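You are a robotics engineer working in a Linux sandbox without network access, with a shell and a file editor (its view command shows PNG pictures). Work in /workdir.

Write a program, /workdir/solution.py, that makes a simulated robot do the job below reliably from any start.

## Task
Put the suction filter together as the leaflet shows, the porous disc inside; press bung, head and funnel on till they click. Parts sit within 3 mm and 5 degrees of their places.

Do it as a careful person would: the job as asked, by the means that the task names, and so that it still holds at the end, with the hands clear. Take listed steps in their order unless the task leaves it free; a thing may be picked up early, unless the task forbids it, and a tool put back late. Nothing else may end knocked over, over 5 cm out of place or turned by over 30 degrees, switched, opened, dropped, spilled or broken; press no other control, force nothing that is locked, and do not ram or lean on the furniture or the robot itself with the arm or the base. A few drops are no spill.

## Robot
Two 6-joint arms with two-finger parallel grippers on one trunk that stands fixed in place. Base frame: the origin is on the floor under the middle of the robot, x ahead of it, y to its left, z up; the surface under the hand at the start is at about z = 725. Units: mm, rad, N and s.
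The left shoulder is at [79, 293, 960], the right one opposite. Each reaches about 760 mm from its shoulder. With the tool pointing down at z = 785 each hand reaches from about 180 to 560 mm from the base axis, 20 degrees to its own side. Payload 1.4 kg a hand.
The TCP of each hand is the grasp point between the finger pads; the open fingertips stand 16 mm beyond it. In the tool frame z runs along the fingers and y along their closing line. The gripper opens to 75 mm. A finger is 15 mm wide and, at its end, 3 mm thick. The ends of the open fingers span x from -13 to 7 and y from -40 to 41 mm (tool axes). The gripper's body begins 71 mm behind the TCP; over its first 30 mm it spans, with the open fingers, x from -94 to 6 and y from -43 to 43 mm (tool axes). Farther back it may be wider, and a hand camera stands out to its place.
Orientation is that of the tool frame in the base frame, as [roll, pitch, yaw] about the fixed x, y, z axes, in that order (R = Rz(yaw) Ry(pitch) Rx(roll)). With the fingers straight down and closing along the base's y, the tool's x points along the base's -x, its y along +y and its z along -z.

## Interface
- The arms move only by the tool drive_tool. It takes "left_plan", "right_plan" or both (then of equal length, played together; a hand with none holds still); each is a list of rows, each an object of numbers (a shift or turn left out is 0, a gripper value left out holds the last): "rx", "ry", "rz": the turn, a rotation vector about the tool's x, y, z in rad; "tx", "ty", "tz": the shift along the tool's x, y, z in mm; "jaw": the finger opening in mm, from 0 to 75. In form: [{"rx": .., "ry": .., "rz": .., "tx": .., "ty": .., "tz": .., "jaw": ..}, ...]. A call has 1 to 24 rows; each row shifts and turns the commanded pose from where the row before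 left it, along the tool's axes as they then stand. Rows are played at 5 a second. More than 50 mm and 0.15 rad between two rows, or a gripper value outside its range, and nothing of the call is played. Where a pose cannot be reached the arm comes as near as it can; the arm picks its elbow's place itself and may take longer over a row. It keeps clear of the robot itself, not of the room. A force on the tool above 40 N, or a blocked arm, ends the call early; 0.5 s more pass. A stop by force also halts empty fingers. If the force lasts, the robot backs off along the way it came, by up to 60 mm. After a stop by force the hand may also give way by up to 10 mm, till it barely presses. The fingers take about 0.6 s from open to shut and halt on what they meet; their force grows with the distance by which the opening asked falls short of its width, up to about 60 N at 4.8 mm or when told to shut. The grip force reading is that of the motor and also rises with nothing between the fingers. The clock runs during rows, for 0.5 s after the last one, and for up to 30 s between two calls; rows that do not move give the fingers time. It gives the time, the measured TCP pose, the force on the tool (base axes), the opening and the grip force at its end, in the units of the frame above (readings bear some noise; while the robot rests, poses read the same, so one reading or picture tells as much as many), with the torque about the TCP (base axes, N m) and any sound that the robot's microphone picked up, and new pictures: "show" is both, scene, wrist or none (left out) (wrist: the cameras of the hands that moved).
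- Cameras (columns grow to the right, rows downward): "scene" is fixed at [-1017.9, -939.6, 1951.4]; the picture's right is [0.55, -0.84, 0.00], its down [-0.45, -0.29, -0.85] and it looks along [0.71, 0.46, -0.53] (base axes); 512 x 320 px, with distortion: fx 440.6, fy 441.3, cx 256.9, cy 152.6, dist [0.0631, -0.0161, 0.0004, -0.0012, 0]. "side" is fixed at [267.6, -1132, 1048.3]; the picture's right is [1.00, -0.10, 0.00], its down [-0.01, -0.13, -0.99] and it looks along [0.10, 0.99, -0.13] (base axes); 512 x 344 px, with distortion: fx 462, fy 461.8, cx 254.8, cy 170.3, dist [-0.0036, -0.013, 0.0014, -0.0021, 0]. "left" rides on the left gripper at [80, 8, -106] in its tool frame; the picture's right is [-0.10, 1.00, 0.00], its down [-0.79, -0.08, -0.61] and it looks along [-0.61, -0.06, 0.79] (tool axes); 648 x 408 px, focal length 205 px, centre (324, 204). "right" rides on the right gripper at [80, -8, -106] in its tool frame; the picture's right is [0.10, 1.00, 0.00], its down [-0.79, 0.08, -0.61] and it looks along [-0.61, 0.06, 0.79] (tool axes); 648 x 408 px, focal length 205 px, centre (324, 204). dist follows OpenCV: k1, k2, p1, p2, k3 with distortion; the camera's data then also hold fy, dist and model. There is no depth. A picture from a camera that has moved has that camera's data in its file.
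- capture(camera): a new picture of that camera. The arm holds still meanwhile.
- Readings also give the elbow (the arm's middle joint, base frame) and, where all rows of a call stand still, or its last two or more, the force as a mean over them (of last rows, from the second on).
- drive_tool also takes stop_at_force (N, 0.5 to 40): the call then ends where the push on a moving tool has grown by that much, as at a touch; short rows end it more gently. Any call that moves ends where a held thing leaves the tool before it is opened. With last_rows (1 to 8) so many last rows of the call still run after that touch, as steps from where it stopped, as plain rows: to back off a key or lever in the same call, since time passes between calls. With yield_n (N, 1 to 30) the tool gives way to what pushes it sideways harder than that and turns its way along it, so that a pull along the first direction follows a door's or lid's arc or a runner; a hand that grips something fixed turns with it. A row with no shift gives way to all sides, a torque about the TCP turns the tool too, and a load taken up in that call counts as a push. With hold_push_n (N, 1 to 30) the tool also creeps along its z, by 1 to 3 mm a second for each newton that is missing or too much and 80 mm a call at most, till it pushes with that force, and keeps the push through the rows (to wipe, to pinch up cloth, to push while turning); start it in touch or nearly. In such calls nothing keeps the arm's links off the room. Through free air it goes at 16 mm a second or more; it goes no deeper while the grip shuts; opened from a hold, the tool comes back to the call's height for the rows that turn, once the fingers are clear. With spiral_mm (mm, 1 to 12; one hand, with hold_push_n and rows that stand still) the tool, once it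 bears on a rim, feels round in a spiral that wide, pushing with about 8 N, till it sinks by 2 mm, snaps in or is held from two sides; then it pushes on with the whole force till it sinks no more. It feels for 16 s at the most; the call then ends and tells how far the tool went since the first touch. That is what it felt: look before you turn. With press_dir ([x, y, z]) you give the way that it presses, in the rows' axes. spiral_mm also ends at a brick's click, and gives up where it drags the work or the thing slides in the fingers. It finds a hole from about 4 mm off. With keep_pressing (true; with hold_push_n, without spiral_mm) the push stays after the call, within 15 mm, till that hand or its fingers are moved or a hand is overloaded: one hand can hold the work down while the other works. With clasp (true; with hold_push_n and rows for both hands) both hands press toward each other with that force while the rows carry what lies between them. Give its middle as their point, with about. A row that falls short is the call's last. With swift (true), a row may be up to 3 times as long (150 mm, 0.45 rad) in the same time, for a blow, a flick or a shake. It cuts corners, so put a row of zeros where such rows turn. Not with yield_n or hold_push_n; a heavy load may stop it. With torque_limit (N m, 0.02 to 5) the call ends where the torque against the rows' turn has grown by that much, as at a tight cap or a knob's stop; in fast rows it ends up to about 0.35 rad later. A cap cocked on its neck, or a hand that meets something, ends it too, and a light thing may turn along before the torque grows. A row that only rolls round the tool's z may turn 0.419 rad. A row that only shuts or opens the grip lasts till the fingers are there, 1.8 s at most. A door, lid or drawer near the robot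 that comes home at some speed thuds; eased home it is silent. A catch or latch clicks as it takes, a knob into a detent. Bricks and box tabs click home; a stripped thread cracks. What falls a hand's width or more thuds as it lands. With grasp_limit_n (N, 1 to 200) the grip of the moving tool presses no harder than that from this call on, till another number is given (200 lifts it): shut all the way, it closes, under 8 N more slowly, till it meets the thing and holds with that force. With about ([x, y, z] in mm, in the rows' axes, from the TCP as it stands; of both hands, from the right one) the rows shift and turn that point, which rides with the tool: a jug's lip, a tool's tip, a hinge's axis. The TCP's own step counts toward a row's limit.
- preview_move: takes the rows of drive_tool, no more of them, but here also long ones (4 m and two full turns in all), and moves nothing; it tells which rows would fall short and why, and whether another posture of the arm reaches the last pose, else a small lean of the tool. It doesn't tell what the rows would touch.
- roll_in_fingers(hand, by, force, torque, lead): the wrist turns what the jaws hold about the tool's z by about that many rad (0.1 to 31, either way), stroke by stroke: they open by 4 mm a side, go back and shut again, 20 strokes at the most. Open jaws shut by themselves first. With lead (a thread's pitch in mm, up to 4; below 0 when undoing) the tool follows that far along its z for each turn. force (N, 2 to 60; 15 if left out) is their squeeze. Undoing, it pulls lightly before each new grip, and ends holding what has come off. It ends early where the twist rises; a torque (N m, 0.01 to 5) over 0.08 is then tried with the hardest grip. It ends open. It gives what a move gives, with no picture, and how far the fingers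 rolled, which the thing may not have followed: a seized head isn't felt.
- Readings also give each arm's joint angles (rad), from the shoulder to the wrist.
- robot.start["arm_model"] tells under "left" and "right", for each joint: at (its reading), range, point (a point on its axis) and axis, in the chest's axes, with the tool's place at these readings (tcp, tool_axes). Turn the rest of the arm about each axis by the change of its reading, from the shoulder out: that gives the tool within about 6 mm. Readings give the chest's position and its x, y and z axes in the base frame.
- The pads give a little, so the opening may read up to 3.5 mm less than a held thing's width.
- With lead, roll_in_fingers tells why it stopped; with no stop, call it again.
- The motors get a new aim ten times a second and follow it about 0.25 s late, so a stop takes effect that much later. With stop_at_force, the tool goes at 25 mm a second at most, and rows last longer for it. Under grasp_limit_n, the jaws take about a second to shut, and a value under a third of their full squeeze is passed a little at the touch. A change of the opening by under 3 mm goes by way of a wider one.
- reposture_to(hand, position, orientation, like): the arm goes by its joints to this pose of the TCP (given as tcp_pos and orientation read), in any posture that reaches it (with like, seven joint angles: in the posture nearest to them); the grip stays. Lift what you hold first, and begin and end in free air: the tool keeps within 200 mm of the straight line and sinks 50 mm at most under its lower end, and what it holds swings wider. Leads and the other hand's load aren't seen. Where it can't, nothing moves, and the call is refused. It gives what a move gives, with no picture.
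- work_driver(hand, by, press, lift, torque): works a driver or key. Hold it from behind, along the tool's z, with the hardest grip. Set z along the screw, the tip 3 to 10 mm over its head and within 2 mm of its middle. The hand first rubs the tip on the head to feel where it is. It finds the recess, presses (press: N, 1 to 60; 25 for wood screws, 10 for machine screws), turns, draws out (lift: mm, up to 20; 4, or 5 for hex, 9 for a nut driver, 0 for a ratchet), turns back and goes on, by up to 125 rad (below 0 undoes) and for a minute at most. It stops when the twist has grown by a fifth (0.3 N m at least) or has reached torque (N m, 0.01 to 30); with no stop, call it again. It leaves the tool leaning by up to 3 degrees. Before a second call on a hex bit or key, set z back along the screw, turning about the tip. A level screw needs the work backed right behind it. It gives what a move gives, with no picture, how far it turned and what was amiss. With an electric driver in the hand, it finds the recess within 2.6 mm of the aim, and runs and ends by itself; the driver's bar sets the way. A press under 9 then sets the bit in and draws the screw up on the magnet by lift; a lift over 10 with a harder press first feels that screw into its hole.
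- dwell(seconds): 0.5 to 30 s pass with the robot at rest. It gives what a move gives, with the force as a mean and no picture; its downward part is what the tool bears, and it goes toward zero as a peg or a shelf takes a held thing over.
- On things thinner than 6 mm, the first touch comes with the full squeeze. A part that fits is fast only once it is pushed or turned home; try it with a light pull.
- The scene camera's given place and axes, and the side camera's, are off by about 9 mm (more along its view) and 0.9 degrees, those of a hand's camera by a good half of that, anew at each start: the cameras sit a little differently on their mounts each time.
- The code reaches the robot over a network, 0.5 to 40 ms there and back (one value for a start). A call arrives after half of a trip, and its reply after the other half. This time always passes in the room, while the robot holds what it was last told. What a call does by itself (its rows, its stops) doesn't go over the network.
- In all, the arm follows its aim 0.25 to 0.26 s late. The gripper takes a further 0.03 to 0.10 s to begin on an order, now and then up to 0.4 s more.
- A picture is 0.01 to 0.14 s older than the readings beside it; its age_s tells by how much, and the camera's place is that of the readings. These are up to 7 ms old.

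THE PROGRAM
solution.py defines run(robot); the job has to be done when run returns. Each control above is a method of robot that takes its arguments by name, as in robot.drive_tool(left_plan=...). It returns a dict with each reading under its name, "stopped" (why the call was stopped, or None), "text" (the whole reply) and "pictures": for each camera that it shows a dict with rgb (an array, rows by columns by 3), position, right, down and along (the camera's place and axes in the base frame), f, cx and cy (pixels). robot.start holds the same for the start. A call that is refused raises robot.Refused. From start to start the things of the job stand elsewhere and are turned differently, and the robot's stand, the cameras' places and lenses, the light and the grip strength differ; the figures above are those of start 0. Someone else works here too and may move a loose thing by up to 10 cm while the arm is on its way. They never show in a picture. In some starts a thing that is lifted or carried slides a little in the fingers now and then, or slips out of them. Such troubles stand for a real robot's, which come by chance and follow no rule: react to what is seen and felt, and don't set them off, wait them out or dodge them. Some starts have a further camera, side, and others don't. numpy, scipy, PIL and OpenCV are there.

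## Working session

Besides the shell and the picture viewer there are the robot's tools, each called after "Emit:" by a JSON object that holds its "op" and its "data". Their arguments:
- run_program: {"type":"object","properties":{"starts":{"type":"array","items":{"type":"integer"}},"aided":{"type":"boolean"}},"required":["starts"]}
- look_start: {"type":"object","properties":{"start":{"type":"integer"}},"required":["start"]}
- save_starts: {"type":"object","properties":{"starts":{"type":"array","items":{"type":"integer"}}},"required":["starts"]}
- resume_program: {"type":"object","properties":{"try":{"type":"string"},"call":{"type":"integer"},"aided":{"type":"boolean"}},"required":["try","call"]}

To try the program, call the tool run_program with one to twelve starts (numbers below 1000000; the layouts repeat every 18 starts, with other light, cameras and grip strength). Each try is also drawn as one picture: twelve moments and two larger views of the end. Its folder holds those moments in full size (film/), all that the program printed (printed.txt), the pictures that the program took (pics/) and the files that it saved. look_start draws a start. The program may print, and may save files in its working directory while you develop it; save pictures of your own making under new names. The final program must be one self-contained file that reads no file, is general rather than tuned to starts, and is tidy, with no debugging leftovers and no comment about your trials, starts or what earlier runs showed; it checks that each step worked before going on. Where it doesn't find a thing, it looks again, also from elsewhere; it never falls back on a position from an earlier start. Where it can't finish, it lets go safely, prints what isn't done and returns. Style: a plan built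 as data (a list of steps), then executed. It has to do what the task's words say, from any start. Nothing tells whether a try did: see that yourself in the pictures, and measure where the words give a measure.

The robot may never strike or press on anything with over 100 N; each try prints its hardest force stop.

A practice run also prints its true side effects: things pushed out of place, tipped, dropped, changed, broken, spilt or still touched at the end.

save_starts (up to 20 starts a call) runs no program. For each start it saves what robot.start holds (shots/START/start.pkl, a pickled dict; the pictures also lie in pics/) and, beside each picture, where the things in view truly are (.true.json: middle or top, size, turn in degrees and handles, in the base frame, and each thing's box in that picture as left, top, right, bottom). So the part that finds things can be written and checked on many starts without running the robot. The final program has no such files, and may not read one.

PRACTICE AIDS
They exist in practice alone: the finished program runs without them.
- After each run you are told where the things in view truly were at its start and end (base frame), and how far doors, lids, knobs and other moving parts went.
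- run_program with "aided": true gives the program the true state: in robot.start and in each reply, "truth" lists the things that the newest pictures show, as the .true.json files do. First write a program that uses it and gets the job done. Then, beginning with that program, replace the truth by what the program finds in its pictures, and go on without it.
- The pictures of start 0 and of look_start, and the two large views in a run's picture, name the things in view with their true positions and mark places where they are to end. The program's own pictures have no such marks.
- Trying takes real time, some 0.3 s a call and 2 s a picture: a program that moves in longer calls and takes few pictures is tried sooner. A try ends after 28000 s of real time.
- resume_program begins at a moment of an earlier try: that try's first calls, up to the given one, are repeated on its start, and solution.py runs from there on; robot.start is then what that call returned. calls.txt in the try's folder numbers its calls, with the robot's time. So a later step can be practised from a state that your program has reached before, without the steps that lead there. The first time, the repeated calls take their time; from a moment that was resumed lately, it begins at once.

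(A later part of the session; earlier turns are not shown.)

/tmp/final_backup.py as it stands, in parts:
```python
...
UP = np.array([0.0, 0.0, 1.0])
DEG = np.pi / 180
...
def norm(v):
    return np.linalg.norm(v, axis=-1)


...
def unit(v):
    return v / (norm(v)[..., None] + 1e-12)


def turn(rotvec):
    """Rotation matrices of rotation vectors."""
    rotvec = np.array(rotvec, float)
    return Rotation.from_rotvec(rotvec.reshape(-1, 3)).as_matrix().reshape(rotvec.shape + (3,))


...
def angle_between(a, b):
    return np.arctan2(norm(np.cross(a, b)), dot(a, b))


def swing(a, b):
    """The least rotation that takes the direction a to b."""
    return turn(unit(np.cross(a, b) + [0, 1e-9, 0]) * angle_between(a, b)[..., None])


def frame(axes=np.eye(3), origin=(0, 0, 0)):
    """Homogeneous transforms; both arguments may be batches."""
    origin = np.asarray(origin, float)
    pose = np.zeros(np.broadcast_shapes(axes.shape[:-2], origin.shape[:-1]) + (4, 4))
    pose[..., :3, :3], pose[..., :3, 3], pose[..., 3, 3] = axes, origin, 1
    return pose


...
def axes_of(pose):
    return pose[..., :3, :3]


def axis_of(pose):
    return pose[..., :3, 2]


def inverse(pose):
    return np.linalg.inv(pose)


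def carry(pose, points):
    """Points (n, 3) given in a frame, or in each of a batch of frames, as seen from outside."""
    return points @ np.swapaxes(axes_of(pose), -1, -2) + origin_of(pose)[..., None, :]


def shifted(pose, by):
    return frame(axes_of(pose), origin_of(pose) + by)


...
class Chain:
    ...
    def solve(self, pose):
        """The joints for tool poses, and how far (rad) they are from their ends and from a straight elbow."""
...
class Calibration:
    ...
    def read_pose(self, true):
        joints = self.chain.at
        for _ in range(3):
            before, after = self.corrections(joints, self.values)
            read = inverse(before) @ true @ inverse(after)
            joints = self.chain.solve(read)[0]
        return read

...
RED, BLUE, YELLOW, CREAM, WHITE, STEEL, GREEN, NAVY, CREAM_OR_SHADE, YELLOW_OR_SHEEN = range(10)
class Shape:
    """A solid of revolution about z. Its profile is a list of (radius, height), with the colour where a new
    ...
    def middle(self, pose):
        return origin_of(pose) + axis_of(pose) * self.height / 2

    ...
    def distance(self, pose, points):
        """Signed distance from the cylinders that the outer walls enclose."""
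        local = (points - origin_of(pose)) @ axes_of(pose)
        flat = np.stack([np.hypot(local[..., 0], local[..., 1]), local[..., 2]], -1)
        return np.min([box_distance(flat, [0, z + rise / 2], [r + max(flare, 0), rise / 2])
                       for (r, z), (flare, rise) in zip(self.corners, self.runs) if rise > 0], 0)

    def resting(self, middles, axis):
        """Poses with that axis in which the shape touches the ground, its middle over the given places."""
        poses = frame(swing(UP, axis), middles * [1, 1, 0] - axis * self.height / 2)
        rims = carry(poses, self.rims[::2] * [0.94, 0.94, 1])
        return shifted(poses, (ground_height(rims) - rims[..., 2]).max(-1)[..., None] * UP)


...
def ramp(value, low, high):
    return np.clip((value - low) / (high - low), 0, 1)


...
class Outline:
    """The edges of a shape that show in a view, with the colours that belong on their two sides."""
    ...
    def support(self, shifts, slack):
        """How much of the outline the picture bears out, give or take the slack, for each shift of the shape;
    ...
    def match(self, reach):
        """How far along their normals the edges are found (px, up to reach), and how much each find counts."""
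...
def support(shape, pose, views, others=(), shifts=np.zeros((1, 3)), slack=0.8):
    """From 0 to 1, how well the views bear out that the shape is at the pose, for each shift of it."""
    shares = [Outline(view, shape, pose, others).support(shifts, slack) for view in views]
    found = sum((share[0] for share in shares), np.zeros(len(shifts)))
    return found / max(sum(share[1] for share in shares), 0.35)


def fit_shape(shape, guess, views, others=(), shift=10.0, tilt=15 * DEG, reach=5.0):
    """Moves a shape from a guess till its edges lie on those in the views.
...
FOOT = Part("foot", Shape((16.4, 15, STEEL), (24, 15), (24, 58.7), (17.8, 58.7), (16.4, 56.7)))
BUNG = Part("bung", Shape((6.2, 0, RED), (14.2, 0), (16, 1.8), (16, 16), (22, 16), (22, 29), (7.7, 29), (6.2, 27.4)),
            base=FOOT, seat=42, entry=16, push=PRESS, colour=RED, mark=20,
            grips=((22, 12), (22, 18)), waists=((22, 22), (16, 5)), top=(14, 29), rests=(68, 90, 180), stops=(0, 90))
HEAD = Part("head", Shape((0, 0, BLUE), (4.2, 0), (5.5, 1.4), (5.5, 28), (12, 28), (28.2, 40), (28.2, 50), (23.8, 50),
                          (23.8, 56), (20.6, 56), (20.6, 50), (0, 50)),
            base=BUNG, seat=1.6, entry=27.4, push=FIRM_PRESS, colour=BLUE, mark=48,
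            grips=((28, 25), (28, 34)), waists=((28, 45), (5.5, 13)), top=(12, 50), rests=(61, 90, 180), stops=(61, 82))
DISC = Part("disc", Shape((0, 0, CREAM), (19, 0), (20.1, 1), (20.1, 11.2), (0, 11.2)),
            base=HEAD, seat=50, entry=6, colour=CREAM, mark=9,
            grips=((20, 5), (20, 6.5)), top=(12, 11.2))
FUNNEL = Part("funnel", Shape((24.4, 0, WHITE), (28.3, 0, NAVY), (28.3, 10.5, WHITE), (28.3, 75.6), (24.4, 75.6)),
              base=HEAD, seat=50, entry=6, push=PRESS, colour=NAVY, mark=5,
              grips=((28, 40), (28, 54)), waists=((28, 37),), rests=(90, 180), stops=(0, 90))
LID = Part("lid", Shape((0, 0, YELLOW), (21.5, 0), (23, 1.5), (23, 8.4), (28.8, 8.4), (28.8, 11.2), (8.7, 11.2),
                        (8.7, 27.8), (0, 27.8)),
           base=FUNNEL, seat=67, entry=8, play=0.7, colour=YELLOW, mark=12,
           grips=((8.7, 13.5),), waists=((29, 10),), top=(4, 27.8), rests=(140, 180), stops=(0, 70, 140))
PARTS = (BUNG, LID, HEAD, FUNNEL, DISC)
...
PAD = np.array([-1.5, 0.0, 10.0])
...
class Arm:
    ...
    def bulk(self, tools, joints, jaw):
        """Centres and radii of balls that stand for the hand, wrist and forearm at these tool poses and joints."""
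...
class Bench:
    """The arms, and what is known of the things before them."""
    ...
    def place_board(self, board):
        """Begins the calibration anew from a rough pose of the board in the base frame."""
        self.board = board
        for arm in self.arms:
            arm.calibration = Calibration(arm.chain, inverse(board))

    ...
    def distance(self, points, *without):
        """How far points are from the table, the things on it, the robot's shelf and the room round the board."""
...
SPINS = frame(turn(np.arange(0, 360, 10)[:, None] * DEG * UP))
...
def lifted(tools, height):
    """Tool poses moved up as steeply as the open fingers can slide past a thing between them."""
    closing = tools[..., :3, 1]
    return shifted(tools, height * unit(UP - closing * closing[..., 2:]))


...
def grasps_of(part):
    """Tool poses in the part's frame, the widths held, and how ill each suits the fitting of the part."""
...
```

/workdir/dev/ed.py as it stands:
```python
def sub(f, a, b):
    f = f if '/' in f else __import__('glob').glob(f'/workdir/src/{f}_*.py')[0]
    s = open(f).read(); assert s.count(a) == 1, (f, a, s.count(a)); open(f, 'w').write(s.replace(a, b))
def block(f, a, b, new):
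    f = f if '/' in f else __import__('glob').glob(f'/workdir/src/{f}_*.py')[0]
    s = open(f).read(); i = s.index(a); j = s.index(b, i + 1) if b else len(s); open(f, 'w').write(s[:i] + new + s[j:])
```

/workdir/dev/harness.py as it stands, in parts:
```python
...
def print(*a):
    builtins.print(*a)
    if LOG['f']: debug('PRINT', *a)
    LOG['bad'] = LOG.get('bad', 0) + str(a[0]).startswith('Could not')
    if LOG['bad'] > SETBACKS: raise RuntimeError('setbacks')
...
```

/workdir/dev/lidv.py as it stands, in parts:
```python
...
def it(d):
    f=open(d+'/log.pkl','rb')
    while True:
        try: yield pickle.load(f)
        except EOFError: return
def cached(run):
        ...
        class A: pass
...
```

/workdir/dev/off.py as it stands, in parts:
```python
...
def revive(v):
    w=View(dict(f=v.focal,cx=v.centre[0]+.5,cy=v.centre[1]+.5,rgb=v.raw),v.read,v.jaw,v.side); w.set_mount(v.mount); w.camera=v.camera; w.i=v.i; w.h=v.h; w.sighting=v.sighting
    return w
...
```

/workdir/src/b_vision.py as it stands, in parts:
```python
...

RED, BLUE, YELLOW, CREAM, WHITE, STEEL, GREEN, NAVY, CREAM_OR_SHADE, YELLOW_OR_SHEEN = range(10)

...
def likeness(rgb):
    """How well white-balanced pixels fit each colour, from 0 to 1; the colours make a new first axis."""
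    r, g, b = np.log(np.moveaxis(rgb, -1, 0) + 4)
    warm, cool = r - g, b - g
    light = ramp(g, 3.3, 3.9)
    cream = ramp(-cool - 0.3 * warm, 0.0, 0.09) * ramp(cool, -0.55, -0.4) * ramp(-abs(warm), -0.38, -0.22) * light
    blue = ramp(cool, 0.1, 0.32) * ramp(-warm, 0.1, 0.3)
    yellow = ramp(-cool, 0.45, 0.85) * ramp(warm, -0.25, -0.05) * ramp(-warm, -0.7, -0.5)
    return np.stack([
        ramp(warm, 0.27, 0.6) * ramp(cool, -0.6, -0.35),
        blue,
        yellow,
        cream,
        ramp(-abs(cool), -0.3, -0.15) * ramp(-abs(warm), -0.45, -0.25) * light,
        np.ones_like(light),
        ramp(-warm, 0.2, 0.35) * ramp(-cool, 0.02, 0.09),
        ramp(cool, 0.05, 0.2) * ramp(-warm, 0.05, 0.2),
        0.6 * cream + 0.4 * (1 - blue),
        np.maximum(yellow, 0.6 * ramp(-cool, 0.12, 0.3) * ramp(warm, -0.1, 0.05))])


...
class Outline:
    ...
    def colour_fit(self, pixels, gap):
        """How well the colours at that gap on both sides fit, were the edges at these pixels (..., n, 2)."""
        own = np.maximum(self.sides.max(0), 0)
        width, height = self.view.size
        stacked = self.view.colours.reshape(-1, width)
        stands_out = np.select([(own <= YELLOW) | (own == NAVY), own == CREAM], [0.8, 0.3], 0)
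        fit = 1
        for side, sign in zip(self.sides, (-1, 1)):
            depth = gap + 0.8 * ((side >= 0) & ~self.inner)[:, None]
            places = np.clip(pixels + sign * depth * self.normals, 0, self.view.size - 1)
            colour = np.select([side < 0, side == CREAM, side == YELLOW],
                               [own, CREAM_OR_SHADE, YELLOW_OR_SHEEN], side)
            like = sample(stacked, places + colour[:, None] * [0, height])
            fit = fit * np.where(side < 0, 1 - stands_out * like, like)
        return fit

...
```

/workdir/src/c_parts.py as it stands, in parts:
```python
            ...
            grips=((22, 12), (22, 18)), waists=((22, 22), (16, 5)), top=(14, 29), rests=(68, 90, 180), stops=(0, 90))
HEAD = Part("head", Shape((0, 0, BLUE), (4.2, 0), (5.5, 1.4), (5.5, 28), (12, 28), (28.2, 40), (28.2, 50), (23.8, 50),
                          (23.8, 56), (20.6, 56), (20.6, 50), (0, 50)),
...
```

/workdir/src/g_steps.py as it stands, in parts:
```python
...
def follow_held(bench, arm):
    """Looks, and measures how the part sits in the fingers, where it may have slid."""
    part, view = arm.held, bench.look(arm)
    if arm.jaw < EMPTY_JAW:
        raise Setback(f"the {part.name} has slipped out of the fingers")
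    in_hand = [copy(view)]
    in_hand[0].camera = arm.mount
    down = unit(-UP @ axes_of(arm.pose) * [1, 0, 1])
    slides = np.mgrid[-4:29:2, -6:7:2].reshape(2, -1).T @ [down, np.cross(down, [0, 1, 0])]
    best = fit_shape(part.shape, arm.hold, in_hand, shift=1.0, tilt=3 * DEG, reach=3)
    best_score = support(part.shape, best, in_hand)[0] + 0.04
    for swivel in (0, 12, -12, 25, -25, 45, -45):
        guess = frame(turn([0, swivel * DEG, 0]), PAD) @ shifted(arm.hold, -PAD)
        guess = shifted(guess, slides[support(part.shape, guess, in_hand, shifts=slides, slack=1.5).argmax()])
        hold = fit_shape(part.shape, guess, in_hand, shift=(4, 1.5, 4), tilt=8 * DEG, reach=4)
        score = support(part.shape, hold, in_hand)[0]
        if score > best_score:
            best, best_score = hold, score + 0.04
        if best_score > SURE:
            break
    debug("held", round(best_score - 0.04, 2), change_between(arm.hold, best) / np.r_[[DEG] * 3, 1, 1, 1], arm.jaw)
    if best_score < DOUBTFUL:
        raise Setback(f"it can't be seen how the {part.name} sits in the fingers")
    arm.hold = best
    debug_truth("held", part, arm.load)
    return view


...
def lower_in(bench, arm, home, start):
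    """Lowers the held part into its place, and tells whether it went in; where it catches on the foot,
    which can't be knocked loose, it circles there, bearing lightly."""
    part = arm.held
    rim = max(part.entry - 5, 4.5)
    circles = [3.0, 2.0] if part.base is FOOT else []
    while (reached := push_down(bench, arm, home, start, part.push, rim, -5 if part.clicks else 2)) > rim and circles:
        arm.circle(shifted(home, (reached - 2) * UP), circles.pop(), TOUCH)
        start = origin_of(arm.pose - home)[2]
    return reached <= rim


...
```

View /workdir/v/a.png

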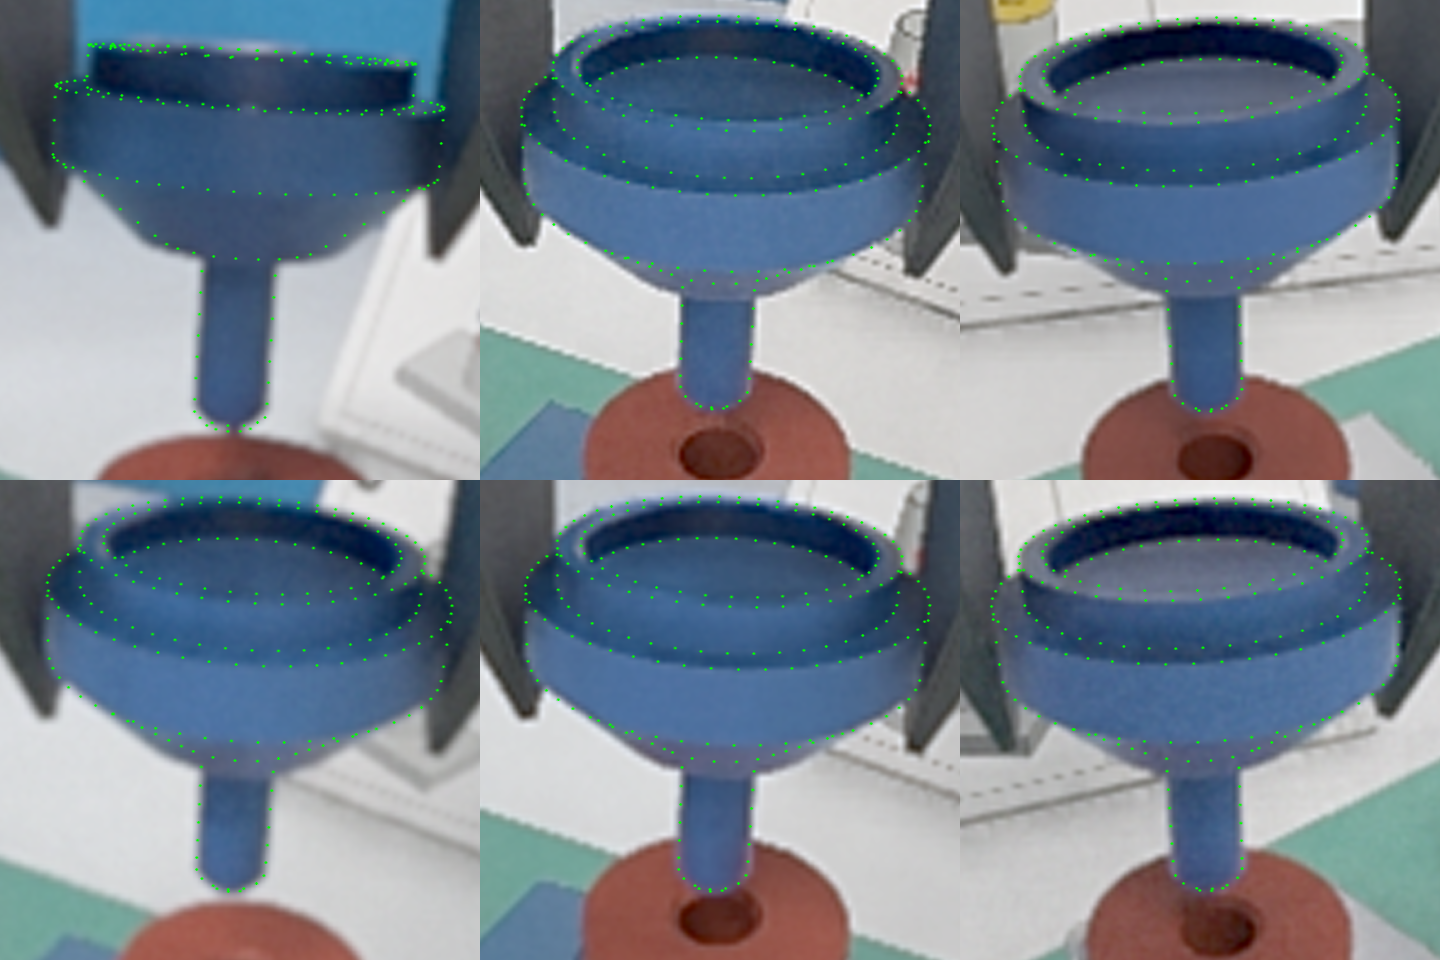

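```bash
cd /workdir && cat > /tmp/e.py <<'EOF'
from ed import *
sub('b', "RED, BLUE, YELLOW, CREAM, WHITE, STEEL, GREEN, NAVY, CREAM_OR_SHADE, YELLOW_OR_SHEEN = range(10)",
"""RED, BLUE, YELLOW, CREAM, WHITE, STEEL, GREEN, NAVY, DULL_BLUE, DULL_YELLOW, DULL_CREAM = range(11)
# For each colour of a surface, how it may show in shade or under a sheen.
DULLED = np.array([RED, DULL_BLUE, DULL_YELLOW, DULL_CREAM, WHITE, STEEL, GREEN, NAVY])""")
sub('b', '''        0.6 * cream + 0.4 * (1 - blue),
        np.maximum(yellow, 0.6 * ramp(-cool, 0.12, 0.3) * ramp(warm, -0.1, 0.05))])''', '''        np.maximum(blue, 0.6 * ramp(cool, 0.08, 0.22)),
        np.maximum(yellow, 0.6 * ramp(-cool, 0.12, 0.3) * ramp(warm, -0.1, 0.05)),
        0.6 * cream + 0.4 * (1 - blue)])''')
sub('b', '''            colour = np.select([side < 0, side == CREAM, side == YELLOW],
                               [own, CREAM_OR_SHADE, YELLOW_OR_SHEEN], side)''', '''            colour = np.where(side < 0, own, DULLED[side])''')
EOF
PYTHONPATH=dev python /tmp/e.py; cd dev; cat > headf.py <<'EOF'
from lidv import *
D=[]
for r in sorted(glob.glob('../runs/03[4-7]*')+glob.glob('../runs/040*')):
    for key,vs in cached(os.path.basename(r)).items():
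        if key[1]=='head' and len(vs)==4 and 25<=key[2]<=60:
            hold=inverse(grasps_of(HEAD)[0][key[3]])
            for v in vs[:2]:
                v=revive(v); hold=fit_shape(HEAD.shape,hold,[v],shift=1.0,tilt=3*DEG,reach=3)
            if support(HEAD.shape,hold,[v])[0]>.45: D.append([v,hold,key[2]])
D=sorted(D,key=lambda d:-d[2])[:18]; print([d[2] for d in D])
def mk(p): return Shape((0,0,BLUE),(p[0],0),(p[1],p[2]),(p[1],p[3]),(p[4],p[3]),(p[6],p[5]),(p[6],50),(23.8,50),(23.8,56),(20.6,56),(20.6,50),(0,50))
def ev(p):
    sh=mk(p); t=[]
    for v,h,_ in D:
        h=fit_shape(sh,h,[v],shift=2.0,tilt=3*DEG,reach=2); o=Outline(v,sh,h); m,w=o.match(2.0); t.append([(w*np.exp(-m**2/.5)).sum(),support(sh,h,[v])[0]])
    return np.mean(t,0)
p=np.array([4.2,5.5,1.4,28,12,40,28.2]); print(ev(p))
for i,vals in ((4,(14,15,16,17)),(3,(27,27.5,28,28.5)),(5,(39,39.5,40,40.5,41)),(4,(14.5,15,15.5,16,16.5)),(2,(1.4,2,2.6)),(0,(3,3.5,4.2)),(1,(5.3,5.5,5.7)),(6,(27.9,28.2,28.5))):
    R=[]
    for x in vals: q=p.copy(); q[i]=x; R.append(ev(q))
    R=np.array(R); p[i]=vals[R[:,0].argmax()]; print(i,vals,R.T.round(2).tolist())
print(p)
EOF
time python headf.py
```

```text
[50.0, 45.0, 45.0, 35.0, 35.0, 35.0, 35.0, 30.0, 30.0, 30.0, 30.0, 30.0, 30.0, 30.0, 30.0, 30.0, 30.0, 30.0]
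[89.67  0.7 ]
4 (14, 15, 16, 17) [[91.89, 94.31, 96.57, 90.43], [0.71, 0.71, 0.71, 0.7]]
3 (27, 27.5, 28, 28.5) [[88.7, 92.63, 96.57, 96.67], [0.69, 0.7, 0.71, 0.71]]
5 (39, 39.5, 40, 40.5, 41) [[86.6, 91.93, 96.67, 93.67, 89.14], [0.7, 0.71, 0.71, 0.71, 0.7]]
4 (14.5, 15, 15.5, 16, 16.5) [[91.68, 92.58, 94.48, 96.67, 97.41], [0.72, 0.72, 0.72, 0.71, 0.71]]
2 (1.4, 2, 2.6) [[97.41, 95.59, 94.85], [0.71, 0.71, 0.71]]
0 (3, 3.5, 4.2) [[95.2, 95.49, 97.41], [0.71, 0.71, 0.71]]
1 (5.3, 5.5, 5.7) [[94.69, 97.41, 98.72], [0.71, 0.71, 0.71]]
6 (27.9, 28.2, 28.5) [[99.29, 98.72, 95.02], [0.71, 0.71, 0.71]]
[ 4.2  5.7  1.4 28.5 16.5 40.  27.9]
real	0m17.425s
user	0m15.852s
sys	0m1.387s
```

```bash
cd /workdir && cat > /tmp/e.py <<'EOF'
from ed import *
sub('c', "(4.2, 0), (5.5, 1.4), (5.5, 28), (12, 28), (28.2, 40), (28.2, 50), (23.8, 50),", "(4.2, 0), (5.6, 1.4), (5.6, 28), (16, 28), (28, 40), (28, 50), (23.8, 50),")
sub('g', "    return reached <= rim\n", "    return reached <= min(rim, 11)\n")
sub('g', '''"""Lowers the held part into its place, and tells whether it went in; where it catches on the foot,
    which can't be knocked loose, it circles there, bearing lightly."""''', '''"""Lowers the held part into its place, and tells whether it went in deep enough to stand there; where it
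    catches on the foot, which can't be knocked loose, it circles, bearing lightly."""''')
EOF
PYTHONPATH=dev python /tmp/e.py; cd dev; cat > rival.py <<'EOF'
from lidv import *
def one(run):
    out=[]
    for key,vs in cached(run).items():
        part={p.name:p for p in PARTS}[key[1]]
        if len(vs)<4 or abs(key[2])>60: continue
        hold=inverse(grasps_of(part)[0][key[3]]); pose=inverse(hold)
        for v in vs[:3]:
            v=revive(v); hold=fit_shape(part.shape,hold,[v],shift=1.0,tilt=3*DEG,reach=3)
        ref=support(part.shape,hold,[v])[0]; down=unit(-UP@axes_of(pose)*[1,0,1]); worst=0
        slides=np.mgrid[-4:29:2,-6:7:2].reshape(2,-1).T@[down,np.cross(down,[0,1,0])]
        def wrong(h): return norm(part.shape.middle(h)-part.shape.middle(hold))>3 or angle_between(axis_of(h),axis_of(hold))>5*DEG
        for sw in (0,12,-12,25,-25,45,-45):
            g=frame(turn([0,sw*DEG,0]),PAD)@shifted(hold,-PAD); g=shifted(g,slides[support(part.shape,g,[v],shifts=slides,slack=1.5).argmax()])
            h=fit_shape(part.shape,g,[v],shift=(4,1.5,4),tilt=8*DEG,reach=4)
            if wrong(h): worst=max(worst,support(part.shape,h,[v])[0])
        stale=0
        for d in (4,7,11):
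            h=shifted(hold,-d*down)
            for _ in range(2): h=fit_shape(part.shape,h,[v],shift=1.0,tilt=3*DEG,reach=3)
            if wrong(h): stale=max(stale,support(part.shape,h,[v])[0])
        out.append((key[1],run,key[2],ref,worst,stale))
    return out
from multiprocessing import Pool
cv2.setNumThreads(1)
runs=[os.path.basename(r) for p in sys.argv[1:] for r in sorted(glob.glob(f'/workdir/runs/{p}*'))]
with Pool(2) as p: R=sum(p.map(one,runs),[])
for part in PARTS:
    S=[r for r in R if r[0]==part.name]; A=np.array([r[3:] for r in S]); P=lambda x:np.percentile(x,[0,5,50,95,100])
    print(part.name,len(S),'ref',P(A[:,0]),'rival-ref',P(A[:,1]-A[:,0]),'stale',P(A[:,2]),'stale-ref',P(A[:,2]-A[:,0]))
    print('   ',[(r[1],r[2],round(float(r[3]),2),round(float(r[4]),2)) for r in sorted(S,key=lambda r:r[3]-r[4])[:3]])
EOF
time python rival.py 034 036 037 040
```

```text
bung 47 ref [0.69 0.76 0.87 0.91 0.93] rival-ref [-0.46 -0.41 -0.28 -0.15 -0.08] stale [0.   0.12 0.2  0.61 0.8 ] stale-ref [-0.93 -0.77 -0.61 -0.26 -0.03]
    [('036_start3016', 50.0, 0.83, 0.75), ('040_start6151', 25.0, 0.91, 0.81), ('037_start5021', -20.0, 0.93, 0.79)]
lid 46 ref [0.69 0.71 0.82 0.86 0.88] rival-ref [-0.42 -0.4  -0.25 -0.06  0.  ] stale [0.05 0.06 0.09 0.54 0.61] stale-ref [-0.81 -0.78 -0.69 -0.29 -0.08]
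    [('034_start1024', 40.0, 0.75, 0.76), ('037_start5999', 30.0, 0.7, 0.68), ('034_start2003', 30.0, 0.73, 0.67)]
head 47 ref [0.21 0.58 0.77 0.82 0.9 ] rival-ref [-0.27 -0.25 -0.21 -0.05  0.55] stale [0.16 0.24 0.45 0.55 0.81] stale-ref [-0.52 -0.5  -0.3  -0.1  -0.05]
    [('037_start5888', 25.0, 0.21, 0.75), ('036_start3014', 25.0, 0.57, 0.81), ('034_start1024', 45.0, 0.52, 0.48)]
funnel 46 ref [0.39 0.69 0.8  0.87 0.93] rival-ref [-0.36 -0.32 -0.16 -0.09  0.45] stale [0.   0.35 0.44 0.64 0.68] stale-ref [-0.93 -0.44 -0.33 -0.19 -0.02]
    [('036_start3015', 20.0, 0.39, 0.83), ('036_start4100', 15.0, 0.75, 0.67), ('037_start5021', 20.0, 0.86, 0.77)]
disc 48 ref [0.31 0.64 0.77 0.84 0.86] rival-ref [-0.25 -0.21 -0.14  0.02  0.47] stale [0.31 0.33 0.4  0.79 0.83] stale-ref [-0.47 -0.43 -0.34  0.02  0.45]
    [('036_start4211', 30.0, 0.31, 0.77), ('036_start3027', -20.0, 0.8, 0.83), ('034_start2001', -20.0, 0.85, 0.87)]
real	0m35.031s
user	0m57.243s
sys	0m5.663s
```

```bash
cd /workdir && cat > /tmp/e.py <<'EOF'
from ed import *
sub('g', "best_score = support(part.shape, best, in_hand)[0] + 0.04", "best_score = support(part.shape, best, in_hand)[0] + 0.06")
sub('g', "best, best_score = hold, score + 0.04", "best, best_score = hold, score + 0.06")
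sub('g', "round(best_score - 0.04, 2)", "round(best_score - 0.06, 2)")
EOF
PYTHONPATH=dev python /tmp/e.py; cd dev; cat plan3.py | head -40; cat > nog.py <<'EOF'
from lidv import *
st=next(it('../runs/040_start6040'))[2]
class R: start=st
b=Bench(R); b.place_board(frame(origin=(480,90,725)))
b.poses[BUNG]=BUNG.place; b.fitted=[FOOT,BUNG]
for p,xy in ((DISC,(-91,265)),(LID,(-49,-131)),(FUNNEL,(31,234))): b.poses[p]=p.shape.resting(np.r_[xy,0.],UP)
ax=np.r_[np.array([-8.4,49.66])*DEG,0]; ax[2]=np.sqrt(1-ax@ax)
b.poses[HEAD]=frame(swing(UP,ax),np.array([145.14,-131.1,19.14])-28*ax)
grasps,widths,unf=grasps_of(HEAD); jaws=np.minimum(widths+8,75)
for arm in b.arms:
    tools=(b.poses[HEAD]@SPINS[:,None]@grasps); st_=angle_between(axis_of(tools),-UP)
    ok=(st_<68*DEG)&(abs(tools[...,2,1])<.45); T=tools[ok]; gi=np.nonzero(ok)[1]
    j,sl=arm.chain.solve(arm.calibration.read_pose(T)); j2,sl2=arm.chain.solve(arm.calibration.read_pose(lifted(T,45))); m=(sl>.07)&(sl2>.07)
    print(arm.name,ok.sum(),m.sum())
    rows=[]
    for t,q,g,s in zip(T[m],j[m],gi[m],st_[ok][m]):
        pts,rad=arm.bulk(t,q,jaws[g]); d=b.distance(pts,HEAD)-rad; k=d.argmin()
        rows.append((round(d.min(),1),g,round(s/DEG),k,pts[k].round(),(carry(inverse(t),pts[k][None])[0]).round(),axis_of(t).round(2)))
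    for r in sorted(rows,key=lambda r:-r[0])[:6]: print('  ',*r)
EOF
python nog.py
```

```text
from mock import *
import builtins,mock
mock.debug=lambda *a:None
Bench.look_at=lambda *a:None
k=int(sys.argv[1]); rng=np.random.default_rng(k); tot=bad=0
for n in range(k,18,2):
  m=Mock(n)
  for part in PARTS:
    for rep in range(int(sys.argv[2])):
        b=Bench(m); b.place_board(m.B); b.poses=dict(m.P); p=part.base
        while p: b.poses[p]=p.place; p=p.base
        q=b.poses.pop(part)
        for _ in range(300):
            c=part.shape.middle(q); c=c+(FOOT_AT-c)*rng.uniform(0,1)+rng.normal(0,50,3); c[2]=20
            ax=tilted(rng.choice((0,)+part.rests),12); ax=ax[rng.integers(len(ax))]; P=part.shape.resting(c,ax); R=carry(P,part.shape.rims)
            if min(min(sh.distance(o,R).min(),part.shape.distance(P,carry(o,sh.rims)).min()) for sh,o in b.things())>0 and (box_distance(R[:,:2],FOOT_AT[:2],FOOT_HALF).min()>0 or box_distance(c[:2],FOOT_AT[:2],FOOT_HALF)<0) and c[0]+m.B[0,3]>185 and c[0]<175 and R[:,1].min()>-402: break
        b.poses[part]=part.shape.resting(c,ax); tot+=1
        try: choose_move(b,part)
        except Setback: bad+=1; builtins.print(n,part.name,c[:2].round(),(c+origin_of(m.B))[:2].round(),ax.round(2),'gap',round(min(sh.distance(o,c) for sh,o in b.things())-part.shape.radius),round(box_distance(c[:2],FOOT_AT[:2],FOOT_HALF)-part.shape.radius),flush=True)
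builtins.print(bad,tot)
left 558 11
   -1.0 84 49 10 [ 113. -108.    7.] [  5. -36.  10.] [ 0.25 -0.71 -0.66]
   -1.6 85 55 10 [ 113. -109.    7.] [  5. -36.  10.] [ 0.2  -0.8  -0.57]
   -1.7 24 57 10 [ 114. -113.    5.] [  5. -36.  10.] [ 0.18 -0.82 -0.54]
   -1.9 23 53 10 [ 114. -112.    5.] [  5. -36.  10.] [ 0.22 -0.77 -0.6 ]
   -2.1 22 49 10 [ 113. -111.    6.] [  5. -36.  10.] [ 0.25 -0.71 -0.66]
   -3.3 5 57 18 [ 113. -115.    4.] [  5. -37.   3.] [ 0.18 -0.82 -0.54]
right 558 14
   0.3 52 47 6 [ 112. -117.    8.] [ 5. 35. 16.] [ 0.21  0.71 -0.68]
   0.3 53 54 6 [ 112. -116.    8.] [ 5. 35. 16.] [ 0.18  0.79 -0.58]
   -0.2 50 40 6 [ 115. -116.    4.] [ 5. 35. 16.] [ 0.42  0.49 -0.76]
   -0.5 49 35 6 [ 114. -117.    5.] [ 5. 35. 16.] [ 0.43  0.37 -0.82]
   -0.7 51 46 14 [ 112. -119.    8.] [ 5. 36. 10.] [ 0.4  0.6 -0.7]
   -0.9 75 35 11 [ 111. -123.    8.] [-12. -36.  10.] [ 0.43  0.37 -0.82]
```

```bash
cd /workdir && wc -l src/*.py && cat src/f_grasps.py
```

```text
  248 src/a_geometry.py
  402 src/b_vision.py
  193 src/c_parts.py
  206 src/d_arm.py
  199 src/e_bench.py
  130 src/f_grasps.py
  384 src/g_steps.py
 1762 total
# ------------------------------------------------------------------------------------------------ grasps

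SPINS = frame(turn(np.arange(0, 360, 10)[:, None] * DEG * UP))
REGRASP_COST = 7.0
PRESS_HOVER = 32.0


@dataclass
class Move:
    """A part is taken by this arm, in this tool pose, and put down in this pose, or fitted if there is none."""
    arm: Arm
    tool: np.ndarray
    width: float
    jaw: float
    stop: np.ndarray = None


def lifted(tools, height):
    """Tool poses moved up as steeply as the open fingers can slide past a thing between them."""
    closing = tools[..., :3, 1]
    return shifted(tools, height * unit(UP - closing * closing[..., 2:]))


def from_above(lean, height, centre):
    """The tool pose with that lean (degrees), its fingertips at that height and a point of it on the z axis."""
    axes = pointing_down(0, lean * DEG)
    return frame(axes, (height - ((FINGERTIP - centre) @ axes[2]).min()) * UP - axes @ centre)


def grasps_of(part):
    """Tool poses in the part's frame, the widths held, and how ill each suits the fitting of the part."""
    grasps = [(from_above(lean, height, PAD), 2 * radius, 1.5 * rank + ((lean - 12) / 16) ** 2)
              for rank, (radius, height) in enumerate(part.grips) for lean in range(-30, 61, 5)]
    for radius, height in part.waists:
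        free = 180 if radius > part.shape.radius - 1 else 53
        grasps += [(frame(axes, height * UP - axes @ PAD), 2 * radius, np.inf)
                   for axes in pointing_down(0, np.arange(180 - free, 180 + free, 7.5) * DEG)]
    return [np.array(column) for column in zip(*grasps)]


def stances(bench, arm, part, pose, grasps, jaws, rise=HOVER):
    """For each grasp of the part in that pose: the cost, and the tool pose, of the best way round its axis."""
    tools = pose @ SPINS[:, None] @ grasps
    steepness = angle_between(axis_of(tools), -UP)
    costs = np.where((steepness < 68 * DEG) & (abs(tools[..., 2, 1]) < 0.45), steepness ** 2, np.inf)
    for height in (rise, 0, 14):
        live = np.nonzero(np.isfinite(costs))
        if not len(live[0]):
            break
        poses = lifted(tools[live], height)
        joints, slack = arm.chain.solve(arm.calibration.read_pose(poses))
        room = np.zeros(len(poses))
        for jaw in np.unique(jaws):
            chosen = (slack > 0.07) & (jaws[live[1]] == jaw)
            if chosen.any():
                room[chosen] = bench.clearance(arm, poses[chosen], joints[chosen], jaw, part)
        strain = 0.15 / np.maximum(slack, 0.07) + 0.1 * joints[:, 5] ** 2
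        costs[live] += np.where(room > 2.5, strain + 8 / np.maximum(room, 2.5), np.inf)
    for failed_arm, failed in bench.failed_tools:
        miss = change_between(failed, tools)
        costs += 3.0 * (failed_arm is arm) * (norm(miss[..., :3]) < 12 * DEG) * (norm(miss[..., 3:]) < 25)
    return costs.min(0), tools[costs.argmin(0), np.arange(len(grasps))]


def seat_stances(bench, arm, part, grasps, jaws):
    above = shifted(bench.seat_of(part), 6 * UP)
    return stances(bench, arm, part, above, grasps, jaws, rise=max(part.entry + 12, 25))


def free_spots(bench, part):
    """Places where the part may be put down, on level ground with room around it."""
    spots = GROUND[::3, ::3].reshape(-1, 3)
    around = spots[:, None] + 32 * tilted(90, 8)
    spots = spots[np.ptp(ground_height(around), axis=1) == 0]
    room = np.min([shape.distance(pose, spots + 25 * UP) for shape, pose in bench.things(part)], 0)
    room = np.minimum(room, box_distance(spots[:, :2], FOOT_AT[:2], FOOT_HALF) + 15)
    merit = np.minimum(room, 90) - norm((carry(bench.board, spots) - [370, 0, 0]) * [0.35, 0.15, 0])
    merit[room < 55] = -np.inf
    for _ in range(3):
        spot = spots[merit.argmax()]
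        yield spot
        merit[norm(spots - spot) < 130] = -np.inf


def stops_for(bench, part):
    """Poses in which the part may be put down."""
    return [part.shape.resting(spot, axis) for spot in free_spots(bench, part)
            for tilt in part.stops for axis in tilted(tilt, 6)]


def choose_move(bench, part):
    """The best way to take the part, and where to put it down if it can't be fitted as it is then held."""
    grasps, widths, unfitness = grasps_of(part)
    for play in (18, 8):
        jaws = np.minimum(widths + play, WIDE_OPEN)
        taking, tools = map(np.array, zip(*(stances(bench, arm, part, bench.poses[part], grasps, jaws)
                                            for arm in bench.arms)))
        fitting = unfitness + [seat_stances(bench, arm, part, grasps, jaws)[0] for arm in bench.arms]
        stops, onward = [None], fitting[None]
        if (taking + fitting).min() > taking.min() + fitting.min() + REGRASP_COST:
            stops += stops_for(bench, part)
            handling = np.array([[stances(bench, arm, part, stop, grasps, jaws)[0] + 1 - stop[2, 2]
                                  for arm in bench.arms] for stop in stops[1:]]) / 2
            for _ in range(3):
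                lying = (handling + onward.min(0)).min((1, 2), keepdims=True)
                onward = np.vstack([fitting[None], handling + lying + REGRASP_COST])
        total = taking + onward.min(0)
        side, grasp = np.unravel_index(total.argmin(), total.shape)
        debug("move", part.name, side, "lean", np.round(np.arctan2(grasps[grasp, 0, 2], -grasps[grasp, 2, 2]) / DEG), "grasp", grasp, "costs", taking[side, grasp].round(1), fitting[side, grasp].round(1), total.min().round(1), "direct", (taking + fitting).min(1))
        if np.isfinite(total.min()):
            return Move(bench.arms[side], tools[side, grasp], widths[grasp], jaws[grasp],
                        stops[onward[:, side, grasp].argmin()])
    bench.look_at(part.shape.middle(bench.poses[part]))
    bench.forget(part)
    raise Setback(f"no hand can get at the {part.name}")


def choose_press(bench, part):
    """The best arm and tool pose, and the opening, with which to press on a fitted part."""
    radius, height = part.top or part.grips[-1]
    leans = np.arange(0, 51, 5)
    touches = np.array([from_above(lean, height, FINGERTIP[0] if lean and part.top else PAD) for lean in leans])
    jaws = np.full(len(leans), 2 * radius - 3 if part.top else WIDE_OPEN)
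    costs, tools = map(np.array, zip(*(stances(bench, arm, part, bench.poses[part], touches, jaws, PRESS_HOVER)
                                       for arm in bench.arms)))
    costs += ((leans - 10) / 12) ** 2 + [[norm(origin_of(arm.pose) - FOOT_AT) / 200] for arm in bench.arms]
    if not np.isfinite(costs.min()):
        raise Setback(f"no hand can press on the {part.name}")
    side, lean = np.unravel_index(costs.argmin(), costs.shape)
    return bench.arms[side], tools[side, lean], jaws[lean]
```

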